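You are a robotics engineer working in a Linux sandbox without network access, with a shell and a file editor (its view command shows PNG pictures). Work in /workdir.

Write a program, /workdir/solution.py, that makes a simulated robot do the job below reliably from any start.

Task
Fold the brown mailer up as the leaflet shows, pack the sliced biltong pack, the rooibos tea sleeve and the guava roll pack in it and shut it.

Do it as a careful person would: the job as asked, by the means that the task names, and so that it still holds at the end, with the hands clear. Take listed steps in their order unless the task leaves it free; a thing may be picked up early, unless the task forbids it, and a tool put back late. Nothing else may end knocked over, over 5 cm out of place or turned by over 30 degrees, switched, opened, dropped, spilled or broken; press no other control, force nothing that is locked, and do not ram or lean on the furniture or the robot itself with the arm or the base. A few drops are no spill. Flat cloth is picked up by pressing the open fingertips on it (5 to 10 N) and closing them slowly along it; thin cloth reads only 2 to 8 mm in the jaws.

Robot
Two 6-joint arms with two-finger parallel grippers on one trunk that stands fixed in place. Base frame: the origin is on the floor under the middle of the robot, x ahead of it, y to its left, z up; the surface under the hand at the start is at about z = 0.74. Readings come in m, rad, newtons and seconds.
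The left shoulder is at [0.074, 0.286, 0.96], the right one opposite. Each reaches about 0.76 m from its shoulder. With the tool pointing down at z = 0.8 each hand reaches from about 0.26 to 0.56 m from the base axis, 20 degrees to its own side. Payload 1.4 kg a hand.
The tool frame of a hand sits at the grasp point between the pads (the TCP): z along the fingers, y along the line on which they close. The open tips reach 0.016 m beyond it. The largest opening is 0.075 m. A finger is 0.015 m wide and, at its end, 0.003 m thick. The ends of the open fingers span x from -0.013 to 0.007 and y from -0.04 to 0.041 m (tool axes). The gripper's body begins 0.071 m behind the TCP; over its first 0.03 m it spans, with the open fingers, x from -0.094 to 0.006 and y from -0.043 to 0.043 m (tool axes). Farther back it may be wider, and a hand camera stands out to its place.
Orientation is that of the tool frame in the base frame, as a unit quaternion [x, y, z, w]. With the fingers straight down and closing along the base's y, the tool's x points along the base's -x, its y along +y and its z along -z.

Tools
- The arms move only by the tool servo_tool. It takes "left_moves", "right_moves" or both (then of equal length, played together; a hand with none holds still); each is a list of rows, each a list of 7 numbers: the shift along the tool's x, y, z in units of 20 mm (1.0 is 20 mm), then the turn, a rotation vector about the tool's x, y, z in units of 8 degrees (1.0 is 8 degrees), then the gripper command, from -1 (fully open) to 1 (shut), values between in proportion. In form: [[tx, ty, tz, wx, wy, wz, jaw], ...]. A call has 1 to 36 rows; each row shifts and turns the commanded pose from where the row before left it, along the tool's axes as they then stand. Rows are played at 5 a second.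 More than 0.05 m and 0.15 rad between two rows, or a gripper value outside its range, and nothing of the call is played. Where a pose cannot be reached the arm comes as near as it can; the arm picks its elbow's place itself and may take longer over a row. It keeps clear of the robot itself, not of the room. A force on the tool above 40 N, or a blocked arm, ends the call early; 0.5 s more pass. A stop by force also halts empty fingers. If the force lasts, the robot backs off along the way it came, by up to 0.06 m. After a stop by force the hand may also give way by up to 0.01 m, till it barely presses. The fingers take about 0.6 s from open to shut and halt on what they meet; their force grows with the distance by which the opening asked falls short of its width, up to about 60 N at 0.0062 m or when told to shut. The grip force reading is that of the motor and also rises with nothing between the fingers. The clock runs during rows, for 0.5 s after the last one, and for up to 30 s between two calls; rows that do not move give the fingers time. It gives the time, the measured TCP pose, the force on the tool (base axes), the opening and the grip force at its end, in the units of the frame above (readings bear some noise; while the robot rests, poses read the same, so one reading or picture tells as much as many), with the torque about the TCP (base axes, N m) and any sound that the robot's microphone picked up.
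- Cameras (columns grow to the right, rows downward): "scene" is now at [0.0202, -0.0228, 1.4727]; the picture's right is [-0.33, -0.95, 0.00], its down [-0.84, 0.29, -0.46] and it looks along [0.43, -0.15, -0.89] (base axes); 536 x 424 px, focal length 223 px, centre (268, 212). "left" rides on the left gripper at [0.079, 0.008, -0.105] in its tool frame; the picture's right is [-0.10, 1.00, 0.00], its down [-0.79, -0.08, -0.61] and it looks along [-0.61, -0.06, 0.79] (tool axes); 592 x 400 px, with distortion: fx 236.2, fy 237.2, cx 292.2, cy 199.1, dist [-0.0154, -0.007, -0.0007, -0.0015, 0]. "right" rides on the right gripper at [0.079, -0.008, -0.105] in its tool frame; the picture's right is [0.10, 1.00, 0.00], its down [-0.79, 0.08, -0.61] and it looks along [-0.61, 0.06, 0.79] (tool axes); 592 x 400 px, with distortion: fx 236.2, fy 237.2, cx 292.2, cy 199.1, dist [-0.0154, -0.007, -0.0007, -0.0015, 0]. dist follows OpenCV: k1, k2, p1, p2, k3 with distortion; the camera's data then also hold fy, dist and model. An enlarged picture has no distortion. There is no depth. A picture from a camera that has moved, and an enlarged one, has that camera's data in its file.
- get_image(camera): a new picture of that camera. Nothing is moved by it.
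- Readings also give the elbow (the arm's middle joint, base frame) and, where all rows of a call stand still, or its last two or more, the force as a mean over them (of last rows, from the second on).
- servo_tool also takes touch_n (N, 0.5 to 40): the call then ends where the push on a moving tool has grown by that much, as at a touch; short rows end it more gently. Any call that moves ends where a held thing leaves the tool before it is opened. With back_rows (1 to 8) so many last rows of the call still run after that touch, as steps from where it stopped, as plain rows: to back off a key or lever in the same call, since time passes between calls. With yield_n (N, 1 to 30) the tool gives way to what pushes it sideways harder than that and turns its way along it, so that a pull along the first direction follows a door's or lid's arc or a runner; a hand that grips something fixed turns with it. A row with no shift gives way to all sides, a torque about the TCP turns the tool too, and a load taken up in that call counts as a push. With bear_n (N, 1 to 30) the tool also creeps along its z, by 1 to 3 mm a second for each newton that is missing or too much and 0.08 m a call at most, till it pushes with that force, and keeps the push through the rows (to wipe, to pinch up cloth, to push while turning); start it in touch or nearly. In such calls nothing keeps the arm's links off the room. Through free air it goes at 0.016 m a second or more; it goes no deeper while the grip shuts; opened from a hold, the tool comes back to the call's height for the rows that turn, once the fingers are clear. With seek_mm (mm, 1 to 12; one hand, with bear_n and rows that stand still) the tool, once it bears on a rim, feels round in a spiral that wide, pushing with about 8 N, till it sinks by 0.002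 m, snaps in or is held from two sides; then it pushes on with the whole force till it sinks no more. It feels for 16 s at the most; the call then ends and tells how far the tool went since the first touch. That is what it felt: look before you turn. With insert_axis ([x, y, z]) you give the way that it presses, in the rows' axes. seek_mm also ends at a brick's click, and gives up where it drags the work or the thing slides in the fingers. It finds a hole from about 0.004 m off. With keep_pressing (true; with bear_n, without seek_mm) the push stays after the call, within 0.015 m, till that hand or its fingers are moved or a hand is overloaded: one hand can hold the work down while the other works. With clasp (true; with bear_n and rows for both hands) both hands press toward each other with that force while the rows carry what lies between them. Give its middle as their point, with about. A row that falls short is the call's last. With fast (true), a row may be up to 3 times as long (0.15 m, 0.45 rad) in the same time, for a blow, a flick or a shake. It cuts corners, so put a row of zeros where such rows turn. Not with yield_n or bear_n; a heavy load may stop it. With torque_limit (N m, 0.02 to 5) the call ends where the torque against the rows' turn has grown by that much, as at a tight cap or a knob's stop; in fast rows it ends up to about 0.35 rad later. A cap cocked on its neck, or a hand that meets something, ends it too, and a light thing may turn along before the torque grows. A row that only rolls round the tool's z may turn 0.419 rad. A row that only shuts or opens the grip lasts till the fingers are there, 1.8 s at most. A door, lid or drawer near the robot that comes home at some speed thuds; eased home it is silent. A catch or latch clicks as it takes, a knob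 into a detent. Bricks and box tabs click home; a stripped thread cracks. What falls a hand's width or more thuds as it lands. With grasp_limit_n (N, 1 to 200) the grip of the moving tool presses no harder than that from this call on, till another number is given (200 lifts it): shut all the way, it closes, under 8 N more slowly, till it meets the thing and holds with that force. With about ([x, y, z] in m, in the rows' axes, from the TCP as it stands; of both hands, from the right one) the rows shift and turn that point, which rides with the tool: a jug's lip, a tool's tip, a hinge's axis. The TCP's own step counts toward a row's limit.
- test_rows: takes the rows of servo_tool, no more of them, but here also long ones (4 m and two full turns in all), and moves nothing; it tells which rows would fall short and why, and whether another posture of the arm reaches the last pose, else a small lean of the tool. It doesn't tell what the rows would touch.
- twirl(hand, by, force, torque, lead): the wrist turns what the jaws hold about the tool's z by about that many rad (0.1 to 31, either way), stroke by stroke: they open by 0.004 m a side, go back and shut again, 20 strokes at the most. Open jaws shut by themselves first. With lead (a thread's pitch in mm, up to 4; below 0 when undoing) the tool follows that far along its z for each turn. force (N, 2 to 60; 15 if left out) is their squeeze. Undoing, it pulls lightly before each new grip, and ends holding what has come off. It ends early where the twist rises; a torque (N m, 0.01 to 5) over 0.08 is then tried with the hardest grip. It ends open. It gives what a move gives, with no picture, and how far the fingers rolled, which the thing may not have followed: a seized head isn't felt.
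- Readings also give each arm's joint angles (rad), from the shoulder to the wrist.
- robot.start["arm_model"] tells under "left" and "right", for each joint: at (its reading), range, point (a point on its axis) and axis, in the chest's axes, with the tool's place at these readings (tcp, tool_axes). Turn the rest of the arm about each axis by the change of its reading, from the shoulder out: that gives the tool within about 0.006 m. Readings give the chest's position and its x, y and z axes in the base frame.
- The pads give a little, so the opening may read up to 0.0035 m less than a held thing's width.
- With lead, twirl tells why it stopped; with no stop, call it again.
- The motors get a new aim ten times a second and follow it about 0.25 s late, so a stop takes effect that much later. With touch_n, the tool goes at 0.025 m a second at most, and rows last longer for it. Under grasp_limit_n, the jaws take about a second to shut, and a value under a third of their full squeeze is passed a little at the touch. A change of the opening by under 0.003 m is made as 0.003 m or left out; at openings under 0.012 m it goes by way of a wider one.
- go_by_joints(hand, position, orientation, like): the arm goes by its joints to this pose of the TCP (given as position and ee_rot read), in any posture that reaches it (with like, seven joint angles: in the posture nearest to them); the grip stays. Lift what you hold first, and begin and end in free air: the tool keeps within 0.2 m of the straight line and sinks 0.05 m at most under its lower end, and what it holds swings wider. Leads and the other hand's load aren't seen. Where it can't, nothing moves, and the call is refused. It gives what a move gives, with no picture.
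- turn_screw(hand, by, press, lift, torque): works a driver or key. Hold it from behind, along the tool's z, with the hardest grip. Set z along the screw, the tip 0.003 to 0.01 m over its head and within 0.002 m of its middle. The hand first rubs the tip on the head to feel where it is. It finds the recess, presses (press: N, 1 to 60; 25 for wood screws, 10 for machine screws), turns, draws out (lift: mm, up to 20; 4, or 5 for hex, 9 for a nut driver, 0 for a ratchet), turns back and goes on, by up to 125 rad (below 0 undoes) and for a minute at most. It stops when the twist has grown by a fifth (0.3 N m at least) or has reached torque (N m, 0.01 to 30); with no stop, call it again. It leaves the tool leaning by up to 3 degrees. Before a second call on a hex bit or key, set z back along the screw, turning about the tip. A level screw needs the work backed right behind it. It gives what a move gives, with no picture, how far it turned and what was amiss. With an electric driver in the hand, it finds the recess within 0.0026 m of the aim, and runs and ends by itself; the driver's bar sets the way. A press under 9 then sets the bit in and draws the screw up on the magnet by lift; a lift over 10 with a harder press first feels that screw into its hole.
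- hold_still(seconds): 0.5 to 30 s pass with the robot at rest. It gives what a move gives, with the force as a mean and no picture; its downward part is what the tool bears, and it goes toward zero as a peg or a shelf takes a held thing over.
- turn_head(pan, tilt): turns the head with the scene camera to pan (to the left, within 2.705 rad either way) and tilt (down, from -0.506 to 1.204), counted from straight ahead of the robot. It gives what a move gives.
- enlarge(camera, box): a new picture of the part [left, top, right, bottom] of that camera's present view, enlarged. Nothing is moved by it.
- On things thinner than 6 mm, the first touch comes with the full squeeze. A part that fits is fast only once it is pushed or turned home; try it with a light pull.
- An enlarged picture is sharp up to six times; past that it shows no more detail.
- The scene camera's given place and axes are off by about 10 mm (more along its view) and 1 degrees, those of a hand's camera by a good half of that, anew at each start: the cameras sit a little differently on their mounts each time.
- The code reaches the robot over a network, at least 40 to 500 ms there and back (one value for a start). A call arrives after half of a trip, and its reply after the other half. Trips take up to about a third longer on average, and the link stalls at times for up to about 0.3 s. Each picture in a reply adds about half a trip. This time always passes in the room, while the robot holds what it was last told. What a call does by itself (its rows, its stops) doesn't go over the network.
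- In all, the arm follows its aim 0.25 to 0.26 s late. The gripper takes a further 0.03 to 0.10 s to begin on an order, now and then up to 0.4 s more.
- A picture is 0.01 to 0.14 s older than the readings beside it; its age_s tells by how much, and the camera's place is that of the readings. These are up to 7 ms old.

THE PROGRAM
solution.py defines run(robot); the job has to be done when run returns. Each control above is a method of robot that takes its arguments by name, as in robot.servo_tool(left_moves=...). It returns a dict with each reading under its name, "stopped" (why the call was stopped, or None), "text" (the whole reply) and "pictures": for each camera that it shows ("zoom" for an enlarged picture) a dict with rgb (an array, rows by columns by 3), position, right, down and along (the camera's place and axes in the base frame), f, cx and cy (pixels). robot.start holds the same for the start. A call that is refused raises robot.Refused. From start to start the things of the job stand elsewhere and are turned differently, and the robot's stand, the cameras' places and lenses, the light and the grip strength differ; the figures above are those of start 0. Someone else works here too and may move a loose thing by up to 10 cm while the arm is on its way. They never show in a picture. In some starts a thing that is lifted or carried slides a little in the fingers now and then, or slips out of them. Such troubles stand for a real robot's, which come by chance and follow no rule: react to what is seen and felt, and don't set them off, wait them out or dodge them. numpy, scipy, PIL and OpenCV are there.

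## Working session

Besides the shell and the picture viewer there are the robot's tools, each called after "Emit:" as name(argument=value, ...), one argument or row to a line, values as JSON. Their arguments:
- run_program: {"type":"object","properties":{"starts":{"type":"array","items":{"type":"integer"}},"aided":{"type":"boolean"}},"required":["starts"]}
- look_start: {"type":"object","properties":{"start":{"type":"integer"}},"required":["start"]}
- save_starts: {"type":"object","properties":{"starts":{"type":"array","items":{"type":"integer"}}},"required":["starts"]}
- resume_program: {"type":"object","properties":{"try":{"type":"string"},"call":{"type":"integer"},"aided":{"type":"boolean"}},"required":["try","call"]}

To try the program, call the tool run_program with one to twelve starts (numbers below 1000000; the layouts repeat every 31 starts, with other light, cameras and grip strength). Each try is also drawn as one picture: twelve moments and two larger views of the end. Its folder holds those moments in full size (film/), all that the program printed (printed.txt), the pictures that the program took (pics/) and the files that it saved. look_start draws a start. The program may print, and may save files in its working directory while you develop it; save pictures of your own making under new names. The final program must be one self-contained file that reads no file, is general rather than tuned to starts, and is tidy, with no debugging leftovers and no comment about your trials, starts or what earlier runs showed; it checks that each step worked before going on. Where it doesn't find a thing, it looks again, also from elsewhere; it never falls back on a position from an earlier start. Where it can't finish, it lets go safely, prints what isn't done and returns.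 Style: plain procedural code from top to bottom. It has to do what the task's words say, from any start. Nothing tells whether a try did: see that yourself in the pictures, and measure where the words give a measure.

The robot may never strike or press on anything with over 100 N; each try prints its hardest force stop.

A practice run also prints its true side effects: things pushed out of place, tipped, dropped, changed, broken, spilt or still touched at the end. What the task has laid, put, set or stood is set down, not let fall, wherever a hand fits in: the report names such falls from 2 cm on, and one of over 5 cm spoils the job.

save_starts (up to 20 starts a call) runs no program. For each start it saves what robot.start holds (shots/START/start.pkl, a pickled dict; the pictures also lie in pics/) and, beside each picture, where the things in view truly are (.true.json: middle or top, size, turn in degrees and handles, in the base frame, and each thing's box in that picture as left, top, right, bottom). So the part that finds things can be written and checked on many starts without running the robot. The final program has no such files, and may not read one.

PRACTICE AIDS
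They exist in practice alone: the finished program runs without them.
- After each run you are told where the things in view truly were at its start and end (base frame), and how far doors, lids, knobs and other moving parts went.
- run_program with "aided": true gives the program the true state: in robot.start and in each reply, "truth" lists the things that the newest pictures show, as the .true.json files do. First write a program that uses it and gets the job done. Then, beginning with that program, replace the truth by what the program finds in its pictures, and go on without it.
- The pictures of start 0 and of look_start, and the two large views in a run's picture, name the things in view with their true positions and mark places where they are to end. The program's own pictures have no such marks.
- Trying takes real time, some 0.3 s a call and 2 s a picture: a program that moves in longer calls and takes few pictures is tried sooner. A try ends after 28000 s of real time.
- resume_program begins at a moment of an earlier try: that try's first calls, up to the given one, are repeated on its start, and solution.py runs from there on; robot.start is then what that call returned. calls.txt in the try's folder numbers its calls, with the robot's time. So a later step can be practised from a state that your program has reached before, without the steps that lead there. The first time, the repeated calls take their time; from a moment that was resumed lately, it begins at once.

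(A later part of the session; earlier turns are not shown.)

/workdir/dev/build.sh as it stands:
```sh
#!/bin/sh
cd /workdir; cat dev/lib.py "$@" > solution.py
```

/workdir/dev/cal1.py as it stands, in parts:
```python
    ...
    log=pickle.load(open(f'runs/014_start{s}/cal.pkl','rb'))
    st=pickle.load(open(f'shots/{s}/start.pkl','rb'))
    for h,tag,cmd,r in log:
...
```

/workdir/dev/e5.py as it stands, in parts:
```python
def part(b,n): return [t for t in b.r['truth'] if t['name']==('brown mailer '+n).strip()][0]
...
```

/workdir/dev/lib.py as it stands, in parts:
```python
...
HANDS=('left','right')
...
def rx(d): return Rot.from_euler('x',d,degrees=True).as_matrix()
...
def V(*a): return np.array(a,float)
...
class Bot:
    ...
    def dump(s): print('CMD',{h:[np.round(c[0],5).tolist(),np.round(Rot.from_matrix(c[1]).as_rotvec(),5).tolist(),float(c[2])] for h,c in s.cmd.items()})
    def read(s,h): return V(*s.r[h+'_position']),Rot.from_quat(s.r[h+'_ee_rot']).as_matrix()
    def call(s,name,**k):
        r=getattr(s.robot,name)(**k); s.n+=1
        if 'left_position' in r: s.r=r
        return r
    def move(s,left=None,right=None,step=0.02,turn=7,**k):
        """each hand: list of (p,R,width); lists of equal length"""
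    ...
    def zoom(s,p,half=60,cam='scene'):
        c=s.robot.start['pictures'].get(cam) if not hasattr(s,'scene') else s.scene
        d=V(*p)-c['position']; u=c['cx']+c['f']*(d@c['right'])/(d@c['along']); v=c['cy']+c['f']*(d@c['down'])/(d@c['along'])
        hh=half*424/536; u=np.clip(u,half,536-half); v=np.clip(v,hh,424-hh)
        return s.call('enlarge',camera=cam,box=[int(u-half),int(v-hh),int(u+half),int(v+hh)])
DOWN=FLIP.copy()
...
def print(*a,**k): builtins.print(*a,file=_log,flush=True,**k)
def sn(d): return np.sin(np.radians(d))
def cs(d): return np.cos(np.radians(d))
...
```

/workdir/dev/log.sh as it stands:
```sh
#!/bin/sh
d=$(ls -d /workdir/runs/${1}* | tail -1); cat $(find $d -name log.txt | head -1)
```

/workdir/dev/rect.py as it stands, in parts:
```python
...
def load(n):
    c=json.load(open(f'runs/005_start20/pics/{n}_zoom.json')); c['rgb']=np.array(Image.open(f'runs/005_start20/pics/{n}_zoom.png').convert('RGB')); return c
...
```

```bash
cd /workdir; dev/log.sh 017; cat dev/mont.py
```

```text
[4] hold l: p[343.1  70.2 757.8] e[ 5.1  0.2 22.8] r[-0.6 -0.2  0.3] F[-1.   5.2 13.5] w0.0 r: p[ 331.3 -297.7  884. ] e[1.3 2.3 4. ] r[ 0.1 -0.8 -0. ] F[-0.5  0.3  0.5] w60.1
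in [-0.0, -0.0, -0.0] [0.338, -0.005, 0.741] -90.0 [-1.5, -3.4, 2.3] 13.8
up 15 [2.5, 1.6, 1.4] [0.338, -0.005, 0.741] -90.0 [0.2, -4.9, -0.7] 16.0
up 30 [4.4, 5.3, 5.0] [0.338, -0.005, 0.741] -90.0 [0.6, -3.3, -0.8] 17.8
up 45 [4.7, 10.5, 10.2] [0.338, -0.005, 0.741] -90.0 [0.5, -5.6, -0.9] 19.6
up 60 [4.1, 16.9, 15.0] [0.338, -0.005, 0.741] -90.0 [0.7, -5.4, 1.0] 21.6
up 75 [-0.0, 33.4, 17.4] [0.338, -0.005, 0.741] -90.0 [0.4, -5.6, 3.2] 23.7
free [0.0, 11.0, 2.4] [0.338, -0.005, 0.741] -90.0 [-0.4, 0.4, -1.3] 25.9
  rel+3 [0.0, 11.0, 2.4] [0.338, -0.005, 0.741] -90.0 [0.4, -0.1, -1.0] 29.7
import sys,glob
from PIL import Image, ImageDraw
# mont.py run cols scale idx...
run=sorted(glob.glob(f'/workdir/runs/{sys.argv[1]}*'))[-1]; cols=int(sys.argv[2]); sc=float(sys.argv[3])
fs=sorted(glob.glob(run+'/pics/*.png'))
if len(sys.argv)>4:
    sel=[]
    for a in sys.argv[4:]:
        if '-' in a:
            lo,hi=a.split('-'); sel+=[f for f in fs if int(lo)<=int(f.split('/')[-1].split('_')[0])<=int(hi)]
        else: sel+=[f for f in fs if int(f.split('/')[-1].split('_')[0])==int(a)]
    fs=sel
ims=[Image.open(f).convert('RGB') for f in fs]
w=int(max(i.width for i in ims)*sc); h=int(max(i.height for i in ims)*sc)
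M=Image.new('RGB',(w*cols,h*((len(ims)+cols-1)//cols)))
for k,(f,i) in enumerate(zip(fs,ims)):
    i=i.resize((int(i.width*sc),int(i.height*sc)),Image.LANCZOS); ImageDraw.Draw(i).text((3,3),f.split('/')[-1][:-4],fill=(255,255,0))
    M.paste(i,(k%cols*w,k//cols*h))
M.save('/workdir/pics/m.png'); print(M.size,len(ims))
```

```bash
cd /workdir; cat > dev/e8.py <<'EOF'
def run(robot):
    hy=-0.182; ye=-0.2615
    def at(y,z,th,w): R=rx(th)@DOWN; return (V(0.338,y,z)-R@V(0,-w/2,0.016),R,w)
    def arc(ph,r,th,w=0.): return at(hy-r*cs(ph),0.743+r*sn(ph),th,w)
    b=Bot(robot); b.cmd['right']=list(at(-0.185-0.11*cs(75),0.743+0.11*sn(75),12,0.06))
    b.scene=b.call('get_image',camera='scene')['pictures']['scene']
    def T(tag):
        t={t['name']:t for t in b.r['truth']}
        a=[t['brown mailer right '+n]['now'] for n in ('outer wall','wall top','inner wall') if 'brown mailer right '+n in t]
        print(tag,a,t['brown mailer']['centre'],t['brown mailer']['yaw'],b.r['right_contact_force'],b.r['clock']); return sum(a)
    b.move(right=[arc(45,0.12,40,0.0),arc(15,0.11,55,0.0),at(ye-0.015,0.741,55,0)],step=0.02); a=T('low')
    b.move(right=[at(ye+0.022,0.742,55,0)],step=0.01); a=T('under')
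    b.zoom(V(0.338,-0.2,0.78),50)
    def th(a): return np.interp(a,[0,30,90,180],[55,70,60,0])
    for ph in (45,60,75,90,105,120,135,150,165):
        b.move(right=[arc(a,0.055,th(a)) for a in range(30,ph+1,15)],step=0.012); a=T(f'push {ph}')
        if a<20: return
        b.move(right=[arc(a,0.055,th(a)) for a in range(ph,29,-15)]+[arc(12,0.055,60)],step=0.015); T('  rel')
    b.call('hold_still',seconds=15); T('  rel+15')
    b.zoom(V(0.338,-0.2,0.78),50)
    b.dump()
EOF
dev/build.sh dev/e8.py
```

```text
(no output)
```

Emit:
resume_program(
  try="017_start20",
  call=14,
  aided=true,
)

```text
start 20: the program ran to its end; ended at 107 s after 24 calls; force stops 0; side effects: home parcel is still touched; picture: runs/018_start20/film.png
truly, at the start (base frame, m): brown mailer middle [0.338, -0.005, 0.741], turned -90.0 degrees; sliced biltong pack middle [0.489, 0.254, 0.748], turned 97.0 degrees; brown mailer inside top [0.342, -0.005, 0.743], turned -90.0 degrees; rooibos tea sleeve middle [0.555, -0.252, 0.749], turned 84.0 degrees; guava roll pack middle [0.264, -0.362, 0.748], turned -164.0 degrees; brown mailer right inner wall middle [0.338, -0.224, 0.741], turned to 0.0 degrees (shut 90.0, open 0.0); brown mailer right wall top middle [0.338, -0.185, 0.741], turned to 0.0 degrees (shut 90.0, open 0.0); brown mailer right outer wall middle [0.338, -0.145, 0.741], turned to -0.0 degrees (shut 90.0, open 0.0); brown mailer right front ear middle [0.241, -0.132, 0.741], turned to -0.0 degrees (shut 90.0, open 0.0); brown mailer right back ear middle [0.435, -0.132, 0.741], turned to 0.0 degrees (shut 90.0, open 0.0); brown mailer left front ear middle [0.241, 0.123, 0.741], turned to -0.0 degrees (shut 90.0, open 0.0); brown mailer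 left outer wall middle [0.338, 0.135, 0.741], turned to 0.0 degrees (shut 90.0, open 0.0); brown mailer front wall middle [0.24, -0.005, 0.741], turned to 0.0 degrees (shut 90.0, open 0.0); brown mailer left wall top middle [0.338, 0.175, 0.741], turned to 0.0 degrees (shut 90.0, open 0.0); brown mailer left inner wall middle [0.338, 0.214, 0.741], turned to 0.0 degrees (shut 90.0, open 0.0); brown mailer right lid wing middle [0.533, -0.124, 0.741], turned to 0.0 degrees (shut 90.0, open 0.0)
truly, at the end (base frame, m): brown mailer middle [0.338, -0.007, 0.741], turned -90.0 degrees; sliced biltong pack middle [0.489, 0.254, 0.748], turned 97.0 degrees; brown mailer inside top [0.342, -0.007, 0.743], turned -90.0 degrees; rooibos tea sleeve middle [0.555, -0.252, 0.749], turned 84.0 degrees; guava roll pack middle [0.264, -0.362, 0.748], turned -164.0 degrees; brown mailer left outer wall middle [0.338, 0.133, 0.742], turned to 0.4 degrees (shut 90.0, open 0.0); brown mailer right inner wall middle [0.336, -0.196, 0.806], turned to 4.7 degrees (shut 90.0, open 0.0); brown mailer right wall top middle [0.336, -0.18, 0.77], turned to 42.1 degrees (shut 90.0, open 0.0); brown mailer left wall top middle [0.339, 0.173, 0.742], turned to -0.0 degrees (shut 90.0, open 0.0); brown mailer left back ear middle [0.435, 0.12, 0.742], turned to 0.5 degrees (shut 90.0, open 0.0); brown mailer right outer wall middle [0.337, -0.145, 0.754], turned to 20.1 degrees (shut 90.0, open 0.0); brown mailer left front ear middle [0.242, 0.121, 0.742], turned to 0.5 degrees (shut 90.0, open 0.0); brown mailer back wall middle [0.436, -0.008, 0.741], turned to 0.0 degrees (shut 90.0, open 0.0); brown mailer left inner wall middle [0.339, 0.212, 0.742], turned to -0.0 degrees (shut 90.0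, open 0.0); brown mailer front wall middle [0.24, -0.006, 0.742], turned to 0.2 degrees (shut 90.0, open 0.0); brown mailer right back ear middle [0.433, -0.135, 0.742], turned to 0.0 degrees (shut 90.0, open 0.0)
truly, parts that move: brown mailer right inner wall turns from 90 (shut) to 0 (open) degrees: 0 at the start, 0 to 17.4 on the way, 4.7 at the end; brown mailer right wall top turns from 90 (shut) to 0 (open) degrees: 0 at the start, 0 to 85.2 on the way, 42.1 at the end; brown mailer right outer wall turns from 90 (shut) to 0 (open) degrees: -0 at the start, -0 to 43.5 on the way, 20.1 at the end; brown mailer right front ear turns from 90 (shut) to 0 (open) degrees: -0 at the start, -0 to -0 on the way, 0 at the end; brown mailer right back ear turns from 90 (shut) to 0 (open) degrees: 0 at the start, 0 to 0 on the way, 0 at the end; brown mailer left front ear turns from 90 (shut) to 0 (open) degrees: -0 at the start, -0 to 0.5 on the way, 0.5 at the end; brown mailer left outer wall turns from 90 (shut) to 0 (open) degrees: 0 at the start, 0 to 0.5 on the way, 0.4 at the end; brown mailer front wall turns from 90 (shut) to 0 (open) degrees: 0 at the start, 0 to 0.2 on the way, 0.2 at the end
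```

```bash
cd /workdir; dev/log.sh 018
```

```text
low [0.0, 11.0, 2.4] [0.338, -0.006, 0.741] -90.0 [-0.4, -0.1, 2.0] 33.1
under [0.5, 12.9, 4.2] [0.338, -0.006, 0.741] -90.0 [2.1, -0.5, -1.9] 34.7
push 45 [10.6, 20.4, 7.8] [0.338, -0.006, 0.741] -90.0 [1.0, -2.1, -2.3] 37.0
  rel [2.7, 16.2, 6.0] [0.338, -0.006, 0.741] -90.0 [0.7, -1.6, -1.8] 38.9
push 60 [14.6, 24.4, 9.8] [0.338, -0.006, 0.741] -90.0 [1.5, -2.7, -2.0] 40.9
  rel [2.7, 16.3, 6.1] [0.338, -0.006, 0.741] -90.0 [1.1, -2.2, -1.8] 42.9
push 75 [21.7, 25.5, 10.5] [0.338, -0.006, 0.741] -90.0 [2.1, -3.0, -2.1] 45.2
  rel [6.8, 14.2, 5.0] [0.338, -0.006, 0.741] -90.0 [0.8, -1.8, -1.1] 47.5
push 90 [30.0, 22.9, 8.9] [0.338, -0.006, 0.741] -90.0 [0.2, -1.9, -1.0] 50.5
  rel [11.0, 14.2, 5.0] [0.338, -0.006, 0.741] -90.0 [1.9, -1.7, -0.6] 52.9
push 105 [38.3, 18.6, 6.0] [0.338, -0.006, 0.741] -90.0 [1.6, -3.6, -1.3] 56.2
  rel [15.5, 14.2, 5.0] [0.338, -0.006, 0.741] -90.0 [1.9, -1.4, -3.0] 59.0
push 120 [43.5, 18.4, 6.9] [0.338, -0.006, 0.741] -90.0 [3.0, -3.8, -0.3] 62.6
  rel [18.3, 14.2, 4.6] [0.338, -0.007, 0.741] -90.0 [1.3, -2.7, -2.2] 65.8
push 135 [39.8, 31.1, 10.3] [0.338, -0.007, 0.741] -90.0 [0.2, -9.0, 7.5] 69.8
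  rel [19.6, 14.2, 4.7] [0.338, -0.007, 0.741] -90.0 [2.1, -2.3, -1.5] 73.4
push 150 [28.2, 56.0, 11.6] [0.338, -0.007, 0.741] -90.0 [0.4, -11.0, 6.9] 77.8
  rel [20.0, 26.1, 4.6] [0.338, -0.007, 0.741] -90.0 [0.7, -0.9, -0.8] 81.8
push 165 [15.0, 85.2, 8.8] [0.338, -0.006, 0.741] -90.0 [-0.1, -10.5, 4.7] 86.6
  rel [20.2, 42.1, 4.7] [0.338, -0.007, 0.741] -90.0 [2.3, -1.5, -1.6] 91.0
  rel+15 [20.1, 42.1, 4.7] [0.338, -0.007, 0.741] -90.0 [0.6, -1.1, -0.8] 106.8
CMD {'left': [[0.343, 0.0697, 0.7578], [-0.01256, 3.09052, -0.55278], 0.0], 'right': [[0.338, -0.24965, 0.76244], [0.0, 2.7207, 1.5708], 0.0]}
```

```bash
cd /workdir; cat > /tmp/a.py <<'EOF'
exec(open('/workdir/dev/env.py').read())
D=pickle.load(open('dev/cal.pkl','rb'))
for s in (29,21,1):
    for h in HANDS:
        S=[d for d in D if d['s']==s and d['h']==h][:13]
        e=np.degrees([d['qc']-d['q'] for d in S])[1:]; dq=np.degrees(np.diff([d['qc'] for d in S],axis=0))
        o=''
        for j in range(6):
            a=e[dq[:,j]>3,j]; b=e[dq[:,j]<-3,j]
            o+=f' | {(np.median(a)-np.median(b))/2:.2f} {(np.median(a)+np.median(b))/2:+.2f} ~{np.r_[a-np.median(a),b-np.median(b)].std():.2f}'
        print(s,h[0],o)
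st=pickle.load(open('shots/29/start.pkl','rb'))
print(st['left_ee_rot'],st['left_position'],st['left_joint angles'],{k:v for k,v in st['pictures']['left'].items() if k!='rgb'})
EOF
python /tmp/a.py; for g in osmesa egl; do MUJOCO_GL=$g python -c "
import mujoco
m=mujoco.MjModel.from_xml_string('<mujoco/>'); r=mujoco.Renderer(m); print('ok')" 2>&1 | tail -1; done; ls runs/006_start20/pics runs/005_start20/pics | grep png | head -30; pip list 2>/dev/null | head -40
```

```text
29 l  | 0.26 -0.08 ~0.13 | 0.79 +0.06 ~0.22 | 0.48 -0.29 ~0.38 | 0.33 +0.06 ~0.34 | 0.48 +0.02 ~0.24 | 0.51 +0.00 ~0.21
29 r  | 0.18 +0.13 ~0.20 | 0.75 +0.03 ~0.19 | 0.56 -0.07 ~0.55 | 0.23 -0.00 ~0.51 | 0.41 +0.05 ~0.21 | 0.40 -0.06 ~0.29
21 l  | 0.20 +0.06 ~0.06 | 0.82 -0.02 ~0.19 | 0.62 -0.23 ~0.34 | 0.39 +0.13 ~0.19 | 0.52 -0.04 ~0.20 | 0.40 +0.09 ~0.13
21 r  | 0.14 +0.10 ~0.05 | 0.80 +0.06 ~0.27 | 0.58 -0.19 ~0.49 | 0.41 -0.05 ~0.32 | 0.44 -0.03 ~0.17 | 0.36 -0.12 ~0.18
1 l  | 0.20 -0.07 ~0.11 | 0.81 +0.05 ~0.19 | 0.61 -0.37 ~0.33 | 0.42 +0.25 ~0.28 | 0.53 +0.21 ~0.35 | 0.32 -0.01 ~0.18
1 r  | 0.18 -0.13 ~0.13 | 0.88 +0.13 ~0.21 | 0.75 -0.30 ~0.35 | 0.64 -0.12 ~0.32 | 0.44 -0.09 ~0.30 | 0.38 +0.09 ~0.17
[0.001, 1.0, 0.001, 0.004] [0.3199, 0.101, 0.9522] [0.583, 0.349, 0.0, 1.524, 1.264, 1.576, 0.581] {'position': array([0.24 , 0.108, 1.056]), 'right': array([0.101, 0.995, 0.003]), 'down': array([ 0.782, -0.081,  0.618]), 'along': array([ 0.615, -0.06 , -0.787]), 'f': 236.2, 'cx': 292.2, 'cy': 199.1, 'fy': 237.2, 'dist': array([-0.015, -0.007, -0.001, -0.002,  0.   ]), 'model': 'radial', 'age_s': 0.042}
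AttributeError: 'NoneType' object has no attribute 'glGetError'
AttributeError: 'NoneType' object has no attribute 'eglQueryString'
000_left.png
000_right.png
000_scene.png
006_scene.png
007_zoom.png
008_zoom.png
009_zoom.png
010_zoom.png
013_zoom.png
015_zoom.png
018_zoom.png
020_left.png
000_left.png
000_right.png
000_scene.png
003_scene.png
005_zoom.png
008_zoom.png
011_zoom.png
017_zoom.png
028_zoom.png
```

```bash
mkdir -p /workdir/src; cd /workdir; cat > src/a_base.py <<'EOF'
"""Fold the brown mailer, pack three things into it and shut it.

Lengths are in mm and angles in degrees.  The room's frame is the robot's base
frame with z = 0 on the table.  The box's frame lies under the middle of its
floor: X to its right, Y toward its lid, Z up.
"""
import cv2
import numpy as np
from scipy.spatial import cKDTree
from scipy.spatial.transform import Rotation

HANDS = ('left', 'right')
SIDE = {'left': -1, 'right': 1}
OTHER = {'left': 'right', 'right': 'left'}
TABLE_HEIGHT = 740.0
job = {}


class GiveUp(Exception):
    """A step could not be done."""


# ---------------------------------------------------------------- geometry

def vec(*values):
    return np.array(values, float)


def unit(v):
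    return np.asarray(v, float) / np.linalg.norm(v)


def sin(angle):
    return np.sin(np.radians(angle))


def cos(angle):
    return np.cos(np.radians(angle))


def wrap(angle, period=360.0):
    return (angle + period / 2) % period - period / 2


def turn(x, y, z):
    """Rotation matrix of a rotation vector."""
    return cv2.Rodrigues(np.radians(vec(x, y, z)))[0]


def turn_of(matrix):
    """Rotation vector of a rotation matrix."""
    return Rotation.from_matrix(matrix).as_rotvec(degrees=True)


def pose(point=(0, 0, 0), axes=np.eye(3)):
    result = np.eye(4)
    result[:3, :3], result[:3, 3] = axes, point
    return result


def apply(frame, points):
    return np.asarray(points, float) @ frame[:3, :3].T + frame[:3, 3]


def nudged(frame, change):
    """A frame shifted and turned about its own origin, both in the room's axes."""
    return pose(frame[:3, 3] + change[:3], turn(*change[3:]) @ frame[:3, :3])


def change_of(old, new):
    return np.r_[new[:3, 3] - old[:3, 3], turn_of(new[:3, :3] @ old[:3, :3].T)]


def room_point(point):
    """A point of the base frame, in metres, as a point of the room's frame."""
    return vec(*point) * 1000 - vec(0, 0, TABLE_HEIGHT)


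# ---------------------------------------------------------------- the arms

FLIP = np.diag([-1.0, 1.0, -1.0])
WRIST_TO_TCP = vec(44, 0, 166.3)
UPPER_ARM, FOREARM, FOREARM_BEND, WRIST = 264.0, 252.24, 13.761, 74.0
JOINT_LOW = vec(-147, -87, 2, -87.9, -87.9, -117.9)
JOINT_HIGH = vec(147, 117, 175, 87.9, 87.9, 117.9)


def shoulder(hand):
    return vec(60, -300 * SIDE[hand], 220)


def forward(hand, q):
    """Pose of the TCP at these joint angles."""
    forearm = q[1] + q[2] - 90
    wrist = forearm + q[3]
    out = 20 + UPPER_ARM * sin(q[1]) + FOREARM * cos(forearm - FOREARM_BEND) + WRIST * cos(wrist)
    up = UPPER_ARM * cos(q[1]) - FOREARM * sin(forearm - FOREARM_BEND) - WRIST * sin(wrist)
    swing = turn(0, 0, q[0])
    axes = swing @ turn(0, wrist - 90, 0) @ turn(q[4], 0, 0) @ turn(0, 0, q[5]) @ FLIP
    return pose(shoulder(hand) + swing @ vec(out, 0, up) + axes @ WRIST_TO_TCP, axes)


def inverse(hand, frame):
    """Joint angles for a pose of the TCP, and the room left to the nearest limit."""
    centre = apply(frame, -WRIST_TO_TCP) - shoulder(hand)
    swing = np.degrees(np.arctan2(centre[1], centre[0]))
    m = turn(0, 0, -swing) @ frame[:3, :3] @ FLIP
    wrist = np.degrees(np.arctan2(m[0, 2], m[2, 2])) + 90
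    out = np.hypot(*centre[:2]) - 20 - WRIST * cos(wrist)
    up = centre[2] + WRIST * sin(wrist)
    slack = UPPER_ARM + FOREARM - 4 - np.hypot(out, up)
    span = np.clip(np.hypot(out, up), 30, UPPER_ARM + FOREARM - 4)
    upper = np.degrees(np.arctan2(out, up) - np.arccos(
        (span ** 2 + UPPER_ARM ** 2 - FOREARM ** 2) / (2 * span * UPPER_ARM)))
    bend = np.degrees(np.arccos((span ** 2 - UPPER_ARM ** 2 - FOREARM ** 2) / (2 * UPPER_ARM * FOREARM)))
    forearm = upper + bend - 90 + FOREARM_BEND
    q = vec(swing, upper, forearm - upper + 90, wrap(wrist - forearm),
            np.degrees(np.arcsin(np.clip(-m[1, 2], -1, 1))), np.degrees(np.arctan2(m[1, 0], m[1, 1])))
    return q, min((q - JOINT_LOW).min(), (JOINT_HIGH - q).min(), slack / 2)


def jacobian(hand, q):
    """Shift (mm) and turn (degrees) of the TCP for one degree of each joint."""
    here = forward(hand, q)
    return np.array([change_of(here, forward(hand, q + 0.01 * e)) * 100 for e in np.eye(6)]).T


# ---------------------------------------------------------------- the blank

THICK = 2.8


def mirrored(half):
    return half + [(-x, y) for x, y in half[::-1]]


def blank_panels():
    """Each panel's parent, a point of its crease, the crease's axis and its outline on the flat blank."""
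    panels = {
        'floor': (None, None, None, mirrored([(103.2, -61.5), (103.2, 61.5)])),
        'front': ('floor', (0, -61.5), (-1, 0), mirrored(
            [(0, -122.5), (5, -123.5), (9.5, -128), (11, -133), (100.4, -133), (100.4, -61.5)])),
        'back': ('floor', (0, 61.5), (1, 0), mirrored([(100.4, 61.5), (100.4, 134.4)])),
        'lid': ('back', (0, 134.4), (1, 0), mirrored([(92, 134.4), (92, 253.7)])),
        'flap': ('lid', (0, 253.7), (1, 0), mirrored(
            [(87, 253.7), (87, 300), (85.5, 308), (81, 314.5), (74.5, 319), (67, 320.4)]))}
    ear = [(100, 65), (154, 65), (157, 68), (157, 116.5), (132.5, 129.5), (100, 132)]
    for hand, s in SIDE.items():
        for name, parent, crease, outline in (
                ('outer', 'floor', 103.2, [(103.2, -62.7), (176.3, -62.7), (176.3, 62.7), (103.2, 62.7)]),
                ('top', hand + ' outer', 176.3, [(176.3, -58.5), (183.2, -58.5), (183.2, 58.5), (176.3, 58.5)]),
                ('inner', hand + ' top', 183.2, [(183.2, -58.5), (253.6, -55.5), (253.6, 55.5), (183.2, 58.5)]),
                ('front ear', 'front', 100, [(x, -y) for x, y in ear]),
                ('back ear', 'back', 100, ear),
                ('wing', 'lid', 92, [(92, 137.5), (103, 139.5), (117, 145.5), (131, 155.5), (144, 169.5),
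                                     (155.6, 187.5), (155.6, 224), (92, 246)])):
            panels[f'{hand} {name}'] = (parent, (s * crease, 0), (0, -s), [(s * x, y) for x, y in outline])
    return panels


PANELS = blank_panels()
CREASES = list(PANELS)[1:]
BOX_KEYS = ['x', 'y', 'yaw'] + CREASES
SLOTS = [[(s * 94.3, t * 19.5), (s * 99, t * 19.5), (s * 99, t * 45), (s * 94.3, t * 45)]
         for s in (-1, 1) for t in (-1, 1)]


def box_frame(box):
    return pose((box['x'], box['y'], 0), turn(0, 0, box['yaw']))


def panel_frames(box):
    """For each panel, the frame that carries points of the flat blank's middle plane into the room."""
    frames = {'floor': box_frame(box) @ pose((0, 0, THICK / 2))}
    for name in CREASES:
        parent, point, axis, _ = PANELS[name]
        point, axes = vec(*point, 0), turn(*vec(*axis, 0) * box[name])
        frames[name] = frames[parent] @ pose(point - axes @ point, axes)
    return frames


# ---------------------------------------------------------------- what is believed
# One Kalman filter holds the arms' and cameras' errors, the box's place and its creases' angles.
# An arm has six joint offsets, a shift, its camera's shift and turn, and a gain for sag.

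PART = {'left': slice(0, 16), 'right': slice(16, 32), 'scene': slice(32, 38), 'box': slice(38, 57)}
MIDDLE_POSTURE = vec(0, 35, 105, 30, 0, 0)


def first_belief():
    arm = [2.5] * 6 + [12] * 3 + [5] * 3 + [0.6] * 3 + [0.4]
    job['mean'] = np.zeros(57)
    job['mean'][[15, 31]] = -0.6
    job['spread'] = np.diag(vec(*arm, *arm, 8, 8, 12, 1, 1, 1, 300, 300, 180, *[0.05] * 16) ** 2)


def the_box():
    return dict(zip(BOX_KEYS, job['mean'][PART['box']]))


def expect(changes, doubt):
    """Set what is believed of the box after it was handled, and how doubtful that is."""
    for key, value in changes.items():
        i = PART['box'].start + BOX_KEYS.index(key)
        job['mean'][i] = value
        job['spread'][i, :] = job['spread'][:, i] = 0
        job['spread'][i, i] = doubt ** 2


def may_have_slid(shift, angle):
    i = PART['box'].start
    job['spread'][i:i + 3, i:i + 3] += np.diag(vec(shift, shift, angle) ** 2)


def arm_errors(hand, mean=None):
    """An arm's joint offsets, joint gains and shift."""
    errors = (job['mean'] if mean is None else mean)[PART[hand]]
    middle = MIDDLE_POSTURE + vec(40 * SIDE[hand], 0, 0, 0, 0, 0)
    gains = vec(1, 1, 1, 1, 1, 0) * np.radians(errors[15])
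    shift = errors[6:9] + (forward(hand, middle) - forward(hand, middle + errors[:6]))[:3, 3]
    return errors[:6] - gains * middle, 1 + gains, shift


def true_pose(hand, q, mean=None):
    """Where the TCP truly is when the joints read q."""
    offsets, gains, shift = arm_errors(hand, mean)
    return pose(shift) @ forward(hand, q * gains + offsets)


def joints_for(hand, frame):
    """The joint readings at which the TCP truly has this pose, and the room left to the nearest limit."""
    offsets, gains, shift = arm_errors(hand)
    q, room = inverse(hand, pose(-shift) @ frame)
    q = (q - offsets) / gains
    return q, min(room, (q - JOINT_LOW).min(), (JOINT_HIGH - q).min())
EOF
cat > src/b_motion.py <<'EOF'


# ---------------------------------------------------------------- moving

STIFFNESS = vec(80, 80, 80, 40, 10, 10)
FRICTION = vec(0.2, 0.8, 0.65, 0.4, 0.45, 0.4)
NO_PUSH = vec(0, 0, 0)


def call(name, **arguments):
    reply = getattr(job['robot'], name)(**arguments)
    if 'left_position' in reply:
        job['reply'] = reply
    return reply


def read_pose(hand):
    reply = job['reply']
    return pose(room_point(reply[hand + '_position']), Rotation.from_quat(reply[hand + '_ee_rot']).as_matrix())


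def read_joints(hand):
    return inverse(hand, read_pose(hand))[0]


def read_width(hand):
    return job['reply'][hand + '_width'] * 1000


def hand_pose(hand):
    return true_pose(hand, read_joints(hand))


def take_over(hand):
    """Go on from where the arm now is."""
    q = read_joints(hand)
    width = job[hand]['width'] if hand in job else read_width(hand)
    job[hand] = {'sent': read_pose(hand), 'q': q, 'aim': q, 'drag': np.zeros(6), 'width': width, 'push': NO_PUSH}


def stretches(hand, way, by_joints):
    """The stretches of a way, each as (start, end) with a pose or joint angles, an opening and a push."""
    arm = job[hand]
    places = [(arm['q'] if by_joints else true_pose(hand, arm['q']), arm['width'], arm['push'])]
    for frame, width, push in way:
        places.append((joints_for(hand, frame)[0] if by_joints else frame, width, push))
    return list(zip(places, places[1:]))


def between(hand, start, end, part):
    """Joint readings, opening and push part way along a stretch."""
    if start[0].ndim == 1:
        q = start[0] + (end[0] - start[0]) * part
    else:
        q = joints_for(hand, nudged(start[0], change_of(start[0], end[0]) * part))[0]
    q = np.clip(q, JOINT_LOW + 1, JOINT_HIGH - 1)
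    return q, start[1] + (end[1] - start[1]) * part, start[2] + (end[2] - start[2]) * part


def rows_needed(hand, start, end, speed):
    frames = [forward(hand, between(hand, start, end, part)[0]) for part in (0, 0.25, 0.5, 0.75, 1)]
    changes = np.array([change_of(a, b) for a, b in zip(frames, frames[1:])])
    length = max(np.linalg.norm(changes[:, :3], axis=1).sum() + 2 * np.linalg.norm(end[2] - start[2]),
                 2.5 * np.linalg.norm(changes[:, 3:], axis=1).sum())
    return max(1, int(np.ceil(length * 5 / speed)))


def command_for(hand, q, width, push):
    """The pose to send so that the soft, sticky joints come to q and push with that force."""
    arm = job[hand]
    aim = q.copy()
    if push.any():
        aim += np.degrees(np.degrees(jacobian(hand, q)[:3].T @ push / 1000) / STIFFNESS)
    drag = np.clip(arm['drag'] + (aim - arm['aim']) / 0.1, -1, 1)
    arm.update(q=q, aim=aim, drag=drag, width=width, push=push)
    return forward(hand, np.clip(aim + FRICTION * drag, JOINT_LOW, JOINT_HIGH)), width


def move(ways, speed=100, by_joints=False, **options):
    """Take each hand through its list of (pose, opening, push), all hands in step, at about speed mm/s."""
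    count = max(map(len, ways.values()))
    parts = {hand: stretches(hand, way + way[-1:] * (count - len(way)), by_joints) for hand, way in ways.items()}
    steps = []
    for i in range(count):
        n = max(rows_needed(hand, *parts[hand][i], speed) for hand in ways)
        steps += [{hand: command_for(hand, *between(hand, *parts[hand][i], (k + 1) / n)) for hand in ways}
                  for k in range(n)]
    fast = speed > 110
    rows = {hand: [] for hand in ways}
    for step in steps:
        changes = {hand: change_of(job[hand]['sent'], step[hand][0]) for hand in ways}
        size = max(max(np.linalg.norm(c[:3]) / 48, np.linalg.norm(c[3:]) / 8.3) for c in changes.values())
        n = max(1, int(np.ceil(size / (3 if fast else 1))))
        for hand, change in changes.items():
            for _ in range(n):
                back = job[hand]['sent'][:3, :3].T
                jaw = np.clip(1 - 2 * step[hand][1] / 75, -1, 1)
                rows[hand].append(np.r_[back @ change[:3] / n / 20, back @ change[3:] / n / 8, jaw].tolist())
                job[hand]['sent'] = nudged(job[hand]['sent'], change / n)
    if fast:
        options['fast'] = True
    for first in range(0, len(rows[hand]), 36):
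        reply = call('servo_tool', **{h + '_moves': rows[h][first:first + 36] for h in ways}, **options)
        if reply['stopped']:
            for hand in ways:
                take_over(hand)
            return False
    return True


def aim(point, lean, camera, width=0.0, finger=0, push=NO_PUSH, frame=np.eye(4)):
    """A waypoint that puts the fingertips at a point of some frame.

    The fingers lean from straight down by the vector lean (degrees, toward x and y), and the camera's side
    of the hand faces the bearing camera.  With finger 1 or -1, the point is for that finger's pad.
    """
    axes = turn(lean[1], -lean[0], 0) @ turn(0, 0, camera + 180) @ FLIP
    tool = pose(point, axes) @ pose((0, -finger * width / 2, -16))
    return frame @ tool, float(width), frame[:3, :3] @ vec(*push)
EOF
cat > src/c_vision.py <<'EOF'


# ---------------------------------------------------------------- seeing

def camera_axes(picture):
    u, _, v = np.linalg.svd(np.c_[picture['right'], picture['down'], picture['along']])
    return u @ v


def mount(hand):
    """The pose that a hand's camera is said to have in the tool's frame."""
    s = -SIDE[hand]
    axes = camera_axes({'right': (-0.099 * s, 0.995, 0.0), 'down': (-0.785, -0.078 * s, -0.614),
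                        'along': (-0.611, -0.061 * s, 0.789)})
    return pose((79, 8 * s, -105), axes)


def camera_pose(view, mean):
    if view['source'] == 'scene':
        return nudged(view['given'], mean[PART['scene']])
    hand = view['source']
    return true_pose(hand, view['q'], mean) @ nudged(mount(hand), mean[PART[hand]][9:15])


def make_view(source, picture):
    """A picture without distortion, with its colour maps and what is needed to place its camera."""
    rgb = np.ascontiguousarray(picture['rgb'])
    lens = np.array([[picture['f'], 0, picture['cx'] - 0.5],
                     [0, picture.get('fy', picture['f']), picture['cy'] - 0.5], [0, 0, 1]])
    if 'dist' in picture:
        rgb = cv2.undistort(rgb, lens, np.array(picture['dist'], float))
    smooth = cv2.GaussianBlur(rgb.astype(np.float32), (0, 0), 0.8)
    log = np.log(smooth + 6)
    view = {'source': source, 'rgb': rgb, 'lens': lens, 'light': smooth.mean(2),
            'warm': log[..., 0] - log[..., 2], 'green': 2 * log[..., 1] - log[..., 0] - log[..., 2],
            'red over blue': smooth[..., 0] - smooth[..., 2],
            'given': pose(room_point(picture['position']), camera_axes(picture))}
    if source != 'scene':
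        view['q'] = read_joints(source)
    view['edges'] = card_edges(view)
    return view


def photo(source):
    return make_view(source, call('get_image', camera=source)['pictures'][source])


def project(view, camera, points):
    local = (points - camera[:3, 3]) @ camera[:3, :3] @ view['lens'].T
    return local[..., :2] / np.maximum(local[..., 2:], 1), local[..., 2]


def sample(image, pixels):
    pixels = pixels.astype(np.float32)
    return cv2.remap(image, pixels[:, :1], pixels[:, 1:], cv2.INTER_LINEAR, borderMode=cv2.BORDER_REPLICATE)[:, 0]


def card_edges(view):
    """Pixels where brown card borders on the blue table, and the outward normal at each."""
    warm, green, light = view['warm'], view['green'], view['light']
    du, dv = (cv2.Sobel(view['red over blue'], cv2.CV_32F, *order) / 8 for order in ((1, 0), (0, 1)))
    slope = np.hypot(du, dv)
    v, u = (index[:32000] + 3 for index in np.nonzero(((slope > 3) & (warm > -0.25))[3:-3, 3:-3]))
    if not len(u):
        return np.zeros((0, 2)), np.zeros((0, 2))
    pixels = np.c_[u, v].astype(float)
    normals = -np.c_[du[v, u], dv[v, u]] / slope[v, u][:, None]
    before, here, after = sample(slope, pixels - normals), slope[v, u], sample(slope, pixels + normals)
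    keep = (here >= before) & (here > after)
    pixels += normals * np.clip((before - after) / (2 * np.minimum(before - 2 * here + after, -1e-3)),
                                -0.5, 0.5)[:, None]
    for distance in (2.5, 4.5):
        inside = pixels - distance * normals
        keep &= (sample(warm, inside) > 0.12) & (sample(green, inside) > -0.04) & (sample(light, inside) > 30)
    keep &= np.min([sample(warm, pixels + distance * normals) for distance in (2, 3.5, 5, 7)], 0) < -0.12
    return pixels[keep], normals[keep]


def rim_of(outlines, step=2.5):
    """Points along closed outlines, and the direction at each."""
    points, directions = [], []
    for outline in outlines:
        for a, b in zip(outline, outline[1:] + outline[:1]):
            a, b = vec(*a, 0), vec(*b, 0)
            n = int(round(np.linalg.norm(b - a) / step))
            points += [a + (b - a) * (k + 0.5) / n for k in range(n)]
            directions += [unit(b - a) for _ in range(n)]
    return np.array(points), np.array(directions)


RIMS = {name: rim_of([panel[3]] + (SLOTS if name == 'floor' else [])) for name, panel in PANELS.items()}


def paint(mask, view, camera, corners, value):
    """Fill the picture of a flat shape, cut off where it passes behind the camera."""
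    depths = (corners - camera[:3, 3]) @ camera[:3, 2] - 10
    kept = []
    for a, b, near, far in zip(corners, np.roll(corners, -1, 0), depths, np.roll(depths, -1)):
        if near > 0:
            kept.append(a)
        if near * far < 0:
            kept.append(a + (b - a) * near / (near - far))
    if len(kept) > 2:
        pixels = project(view, camera, np.array(kept))[0]
        cv2.fillPoly(mask, [np.round(pixels * 16).astype(np.int32)], value, shift=4)


def silhouette(view, camera, box):
    """Points of the box's outline in a view: their panels, places, pixels and outward normals."""
    mask = np.zeros(view['light'].shape, np.uint8)
    panels, points, ahead = [], [], []
    for index, (name, frame) in enumerate(panel_frames(box).items()):
        face = THICK / 2 * np.sign((camera[:3, 3] - frame[:3, 3]) @ frame[:3, 2])
        for outline, value in [(PANELS[name][3], 1)] + [(slot, 0) for slot in SLOTS if name == 'floor']:
            paint(mask, view, camera, apply(frame, [(x, y, face) for x, y in outline]), value)
        rim, directions = RIMS[name]
        panels.append(np.full(len(rim), index))
        points.append(apply(frame, rim + (0, 0, face)))
        ahead.append(apply(frame, rim + directions + (0, 0, face)))
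    panels, points = np.concatenate(panels), np.vstack(points)
    pixels, depths = project(view, camera, points)
    along = project(view, camera, np.vstack(ahead))[0] - pixels
    normals = np.c_[along[:, 1], -along[:, 0]] / (np.linalg.norm(along, axis=1)[:, None] + 1e-9)
    one, other = (sample(mask.astype(np.float32), pixels + s * 1.8 * normals) for s in (1, -1))
    normals[one > other] *= -1
    keep = (abs(one - other) > 0.5) & (depths > 20) & (pixels > -40).all(1) & (pixels < vec(*mask.shape[::-1]) + 40).all(1)
    return panels[keep], points[keep], pixels[keep], normals[keep]


def carried_by():
    """Which creases each panel turns with."""
    table = np.zeros((len(PANELS), len(CREASES)))
    for row, name in enumerate(PANELS):
        while name != 'floor':
            table[row, CREASES.index(name)] = 1
            name = PANELS[name][0]
    return table


CARRIED_BY = carried_by()


def pixel_slopes(view, camera, box, panels, points, normals):
    """How far outline points move along their normals for a unit change of the camera and of the box."""
    here = project(view, camera, points)[0]
    pull = np.array([((project(view, camera, points + 0.01 * e)[0] - here) * normals).sum(1) * 100
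                     for e in np.eye(3)]).T
    frames = panel_frames(box)
    columns = [-pull, -np.radians(np.cross(points - camera[:3, 3], pull)), pull[:, :2],
               np.radians(np.cross(points - frames['floor'][:3, 3], pull))[:, 2]]
    for index, name in enumerate(CREASES):
        _, point, axis, _ = PANELS[name]
        lever = np.cross(points - apply(frames[name], (*point, 0)), pull)
        columns.append(np.radians(lever @ frames[name][:3, :3] @ vec(*axis, 0)) * CARRIED_BY[panels, index])
    return np.column_stack(columns)


def changed(camera, box, change):
    return nudged(camera, change[:6]), {key: box[key] + value for key, value in zip(BOX_KEYS, change[6:])}


def match_outline(view, camera, box, spread, change, scale):
    """Refine a change of camera and box till the box's outline lies on the picture's edges."""
    edges, edge_normals = view['edges']
    prior = np.linalg.inv(spread)
    weight, hits = prior, 0
    for scale in np.maximum(scale * 0.72 ** np.arange(int(np.log(scale) / 0.33) + 4), 1):
        state = changed(camera, box, change)
        panels, points, pixels, normals = silhouette(view, *state)
        if min(len(pixels), len(edges)) < 10:
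            break
        distances, nearest = cKDTree(np.c_[pixels, normals * (2 * scale + 4)]).query(
            np.c_[edges, edge_normals * (2 * scale + 4)])
        close = distances < 3 * scale + 4
        nearest = nearest[close]
        misses = ((pixels[nearest] - edges[close]) * normals[nearest]).sum(1)
        slopes = pixel_slopes(view, *state, panels[nearest], points[nearest], normals[nearest])
        trust = 1 / (1 + (misses / scale) ** 2) ** 2 / (3 * scale) ** 2
        weight = slopes.T @ (slopes * trust[:, None]) + prior
        change = change - np.linalg.solve(weight, slopes.T @ (trust * misses) + prior @ change)
        hits = int((abs(misses) < 1.5).sum())
    return change, np.linalg.inv(weight), hits


def best_guess(view, camera, box, spread):
    """Of many likely changes of camera and box, the one whose outline lies nearest to the picture's edges."""
    edges, edge_normals = view['edges']
    panels, points, pixels, normals = (part[::2] for part in silhouette(view, camera, box))
    if min(len(pixels), len(edges)) < 10:
        return np.zeros(len(spread)), 1
    height, width = view['light'].shape
    nearness = np.empty((8, height + 2, width + 2), np.float32)
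    for k in range(8):
        free = np.ones((height, width), np.uint8)
        u, v = np.round(edges[edge_normals @ vec(cos(45 * k), sin(45 * k)) > 0.8]).astype(int).T
        free[v, u] = 0
        nearness[k] = np.pad(np.exp(-cv2.distanceTransform(free, cv2.DIST_L2, 3) ** 2 / 72), 1)
    sectors = np.round(np.degrees(np.arctan2(normals[:, 1], normals[:, 0])) / 45).astype(int) % 8
    draws = np.random.default_rng(0).normal(size=(4000, len(spread))) * np.linspace(0, 1.5, 4000)[:, None] ** 0.3
    tries = draws @ np.linalg.cholesky(spread).T
    du, dv = (tries @ pixel_slopes(view, camera, box, panels, points, np.tile(e, (len(points), 1))).T
              for e in np.eye(2))
    u = np.clip(np.round(pixels[:, 0] + du), -1, width).astype(int) + 1
    v = np.clip(np.round(pixels[:, 1] + dv), -1, height).astype(int) + 1
    scores = nearness[sectors, v, u].sum(1)
    return tries[scores.argmax()], float(np.clip(np.median(np.hypot(du, dv)), 3, 12))


def observe(view, least=0.4):
    """Update the belief from a view of the box; tells whether the box's outline was found in it."""
    mean, spread = job['mean'], job['spread']
    camera, box = camera_pose(view, mean), the_box()
    link = np.zeros((25, len(mean)))
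    link[6:, PART['box']] = np.eye(19)
    for i in range(len(mean))[PART[view['source']]]:
        link[:6, i] = change_of(camera, camera_pose(view, mean + 0.01 * np.eye(len(mean))[i])) * 100
    jitter = 0.1 if view['source'] == 'scene' else 1.0
    doubt = link @ spread @ link.T + np.diag(np.r_[jitter * vec(0.8, 0.8, 0.8, 0.25, 0.25, 0.25), [0.01] * 19] ** 2)
    guess, scale = best_guess(view, camera, box, doubt)
    change, after, hits = max((match_outline(view, camera, box, doubt, start, scale) for start in (0 * guess, guess)),
                              key=lambda result: result[2] - result[0] @ np.linalg.solve(doubt, result[0]))
    view['fit'] = changed(camera, box, change) + (hits, change, np.sqrt(np.diag(doubt)))
    if hits < max(40, least * len(view['edges'][0])):
        return False
    gain = spread @ link.T @ np.linalg.inv(doubt)
    job['mean'] = mean + gain @ change
    job['spread'] = spread - gain @ (doubt - after) @ gain.T
    return True
EOF
cat > dev/harness.py <<'EOF'


# ======== development harness
import builtins, pickle, os, sys
np.set_printoptions(precision=1, suppress=True, linewidth=220)
_log = open('log.txt', 'w')
def print(*a, **k): builtins.print(*a, file=_log, flush=True, **k)
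_call, _observe, _move, _make_view = call, observe, move, make_view
TRACK = []
TN = {'front wall': 'front', 'back wall': 'back', 'lid': 'lid', 'tuck flap': 'flap'}
for _h in HANDS: TN.update({f'{_h} {a}': f'{_h} {b}' for a, b in (('outer wall', 'outer'), ('wall top', 'top'), ('inner wall', 'inner'), ('front ear',) * 2, ('back ear',) * 2, ('lid wing', 'wing'))})
def true_box(things=None):
    T = {t['name']: t for t in (things or job.get('truth', []))}; box = job.setdefault('tbox', {k: 0. for k in BOX_KEYS}); m = T.get('brown mailer')
    for n, k in TN.items():
        if 'brown mailer ' + n in T: box[k] = T['brown mailer ' + n]['now']
    if m:
        box.update(x=m['centre'][0] * 1000, y=m['centre'][1] * 1000, yaw=m['yaw']); job['ttilt'] = (m['tilt'], round(m['centre'][2] * 1000 - 741))
        A = [(0, 0)]; B = [m['centre'][:2]]
        for n, k in TN.items():
            t = T.get('brown mailer ' + n)
            if t and 'pivot' in t and PANELS[k][0] == 'floor': A.append(PANELS[k][1]); B.append(t['pivot'][:2])
        if len(A) > 3:
            A = np.array(A) @ [1, 1j]; B = np.array(B) @ [1000, 1000j]; e = ((B - B.mean()) * (A - A.mean()).conj()).sum(); box['yaw'] = np.degrees(np.angle(e))
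    return dict(box)
def call(name, **k):
    r = _call(name, **k); job['n'] = job.get('n', 0) + 1
    if 'truth' in r: job['truth'] = r['truth']; true_box()
    if name == 'servo_tool':
        extra = [l for l in r['text'].split('\n') if l and not l.startswith(('left_', 'right_', 'clock', 'chest', 'head')) and 'joints allow' not in l]
        if r['stopped'] or extra: print(f'  ![{job["n"]}]', r['stopped'], extra)
    return r
def move(ways, *a, **k):
    for h, w in ways.items():
        m = min(joints_for(h, p[0])[1] for p in w)
        if m < 1.5: print(f'  IK [{job.get("n",0)+1}]', h, round(m, 1), min((joints_for(h, p[0]) for p in w), key=lambda t: t[1])[0])
    ok = _move(ways, *a, **k)
    for h in ways: TRACK.append((job['n'], h, job[h]['q'], job[h]['aim'], job[h]['drag'], job[h]['sent'], job[h]['push'], read_joints(h), job['reply'][h + '_contact_force'], job['reply'][h + '_moment']))
    return ok
def overlay(view, camera, box, scale=1):
    im = cv2.resize(view['rgb'], None, fx=scale, fy=scale, interpolation=cv2.INTER_CUBIC)
    for u, v in view['edges'][0]: cv2.circle(im, (int((u + .5) * scale), int((v + .5) * scale)), 0, (0, 255, 0), -1)
    for u, v in silhouette(view, camera, box)[2]: cv2.circle(im, (int((u + .5) * scale), int((v + .5) * scale)), 0 if scale < 1.5 else 1, (255, 0, 0), -1)
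    return im
def observe(view, *a, **k):
    pickle.dump({'view': {n: view[n] for n in ('source', 'rgb', 'lens', 'given', 'q') if n in view}, 'mean': job['mean'], 'spread': job['spread'], 'tbox': dict(job.get('tbox', {}))}, open(f'obs{job["n"]:03d}.pkl', 'wb'))
    ok = _observe(view, *a, **k); c, b, hits, ch, sd = view['fit']
    print(f'  obs[{job["n"]}] {view["source"][0]} {"ok" if ok else "BAD"} {hits}/{len(view["edges"][0])} cam{ch[:6]} box{ch[6:9]}', ' '.join(f'{short(n)}={b[n]:.0f}' for n, s in zip(CREASES, sd[9:]) if s > 1.5))
    cv2.imwrite(f'obs{job["n"]:03d}.jpg', overlay(view, c, b)[..., ::-1])
    return ok
def short(n): return n if ' ' not in n else n[0].upper() + ''.join(w[0] for w in n.split()[1:])
def T(tag='', hands=()):
    b = true_box(); o = f'[{job.get("n")}] {tag} ({b["x"]:.0f},{b["y"]:.0f},{b["yaw"]:.1f})' + (f' tilt{job["ttilt"]}' if job.get('ttilt', (0, 0))[0] else '') + ' ' + ' '.join(f'{short(n)}={b[n]:.0f}' for n in CREASES if abs(b[n]) >= 1.5)
    F = np.linalg.inv(box_frame(b if b['x'] else the_box()))
    for h in hands:
        o += f' | {h[0]} tip{apply(F @ hand_pose(h), (0, 0, 16))} e{F[:3, :3] @ (hand_pose(h) - true_pose(h, job[h]["q"]))[:3, 3]} F{F[:3, :3] @ vec(*job["reply"][h + "_contact_force"])} w{read_width(h):.1f}'
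    print(o); return b
def use_truth(place=True, creases=True):
    b = true_box()
    if place: expect({k: b[k] for k in ('x', 'y')}, 0.4); expect({'yaw': b['yaw']}, 0.2)
    if creases: expect({k: b[k] for k in CREASES}, 0.2)
def checkpoint(tag=''):
    pickle.dump({k: v for k, v in job.items() if k not in ('robot', 'reply')}, open(f'state{job["n"]:03d}.pkl', 'wb')); print(f'== checkpoint {job["n"]} {tag} t={job["reply"]["clock"]:.0f}')
def begin(robot):
    job.clear(); job.update(robot=robot, reply=robot.start, n=0)
    if 'STATE' in globals():
        import base64; job.update(pickle.loads(base64.b64decode(STATE)))
        if 'left_position' not in robot.start: job['reply'] = robot.hold_still(seconds=0.5); job['n'] += 1
        return True
    job['truth'] = robot.start.get('truth', []); first_belief()
    for h in HANDS: take_over(h)
    return False
def zoom(point=None, half=70):
    b = the_box(); c = job['scene']; p = vec(b['x'], b['y'], 40) if point is None else apply(box_frame(b), point)
    (u, v), _ = project(c, c['given'], p); hh = half * 424 / 536; u = np.clip(u, half, 536 - half); v = np.clip(v, hh, 424 - hh)
    return call('enlarge', camera='scene', box=[int(u - half), int(v - hh), int(u + half), int(v + hh)])['pictures']['zoom']
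EOF
cat > dev/b.sh <<'EOF'
#!/bin/bash
# b.sh [-s STATEFILE] files... : build solution.py from src + harness + files
cd /workdir; S=""
if [ "$1" = "-s" ]; then S="$2"; shift 2; fi
cat src/a_base.py src/b_motion.py src/c_vision.py $(ls src/[d-y]_*.py 2>/dev/null) dev/harness.py > solution.py
if [ -n "$S" ]; then echo "STATE='$(base64 -w0 $S)'" >> solution.py; fi
cat "$@" >> solution.py
python -m py_compile solution.py
EOF
chmod +x dev/b.sh
cat > dev/env2.py <<'EOF'
import os,glob,json
_d=os.getcwd(); os.chdir('/tmp')
for _f in sorted(glob.glob('/workdir/src/[a-y]_*.py'))+['/workdir/dev/harness.py']: exec(compile(open(_f).read(),_f,'exec'))
os.chdir(_d); print=builtins.print
from PIL import Image
def load_view(d):
    v=d['view']; K=v['lens']; r=job.get('reply')
    pic={'rgb':v['rgb'],'f':K[0,0],'fy':K[1,1],'cx':K[0,2]+.5,'cy':K[1,2]+.5,'position':(0,0,0),'right':(1,0,0),'down':(0,1,0),'along':(0,0,1)}
    w=make_view('scene',pic); w.update(v); return w
EOF
cat > /tmp/a.py <<'EOF'
exec(open('/workdir/dev/env2.py').read())
np.set_printoptions(precision=4)
first_belief()
for h in HANDS:
    M=[];e=[]
    for s in range(31):
        st=pickle.load(open(f'shots/{s}/start.pkl','rb')); job['reply']=st; p=st['pictures'][h]
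        M.append(np.linalg.inv(read_pose(h))@pose(room_point(p['position']),camera_axes(p)))
        q=read_joints(h); e.append(np.r_[change_of(forward(h,q),read_pose(h)),q-np.degrees(np.array(st[h+'_joint angles'])[[0,1,3,4,5,6]])])
    print(np.mean(M,0),np.std(M,0)[:3,3],change_of(mount(h),np.mean(M,0)),abs(np.array(e)[:,:6]).max(0),np.mean(e,0)[6:])
EOF
python /tmp/a.py
```

```text
[[  -0.0967   -0.7871   -0.6092   79.1455]
 [   0.9953   -0.0766   -0.0591    7.7103]
 [  -0.0001   -0.612     0.7908 -104.262 ]
 [   0.        0.        0.        1.    ]] [0.3521 0.1736 0.4836] [ 0.1455 -0.2897  0.738  -0.029   0.1543 -0.1322] [0. 0. 0. 0. 0. 0.] [-75.0538   0.0047  -0.0128  -0.0116 -90.0228  -0.0273]
[[   0.0976   -0.7872   -0.609    79.1639]
 [   0.9952    0.0771    0.0599   -7.6177]
 [  -0.0002   -0.6119    0.7909 -105.0975]
 [   0.        0.        0.        1.    ]] [1.3019 1.1424 0.466 ] [ 0.1639  0.3823 -0.0975  0.0134  0.1651  0.0798] [0. 0. 0. 0. 0. 0.] [  0.0045  -0.0217   0.0373  -0.0282 -89.6405  -2.2689]
```

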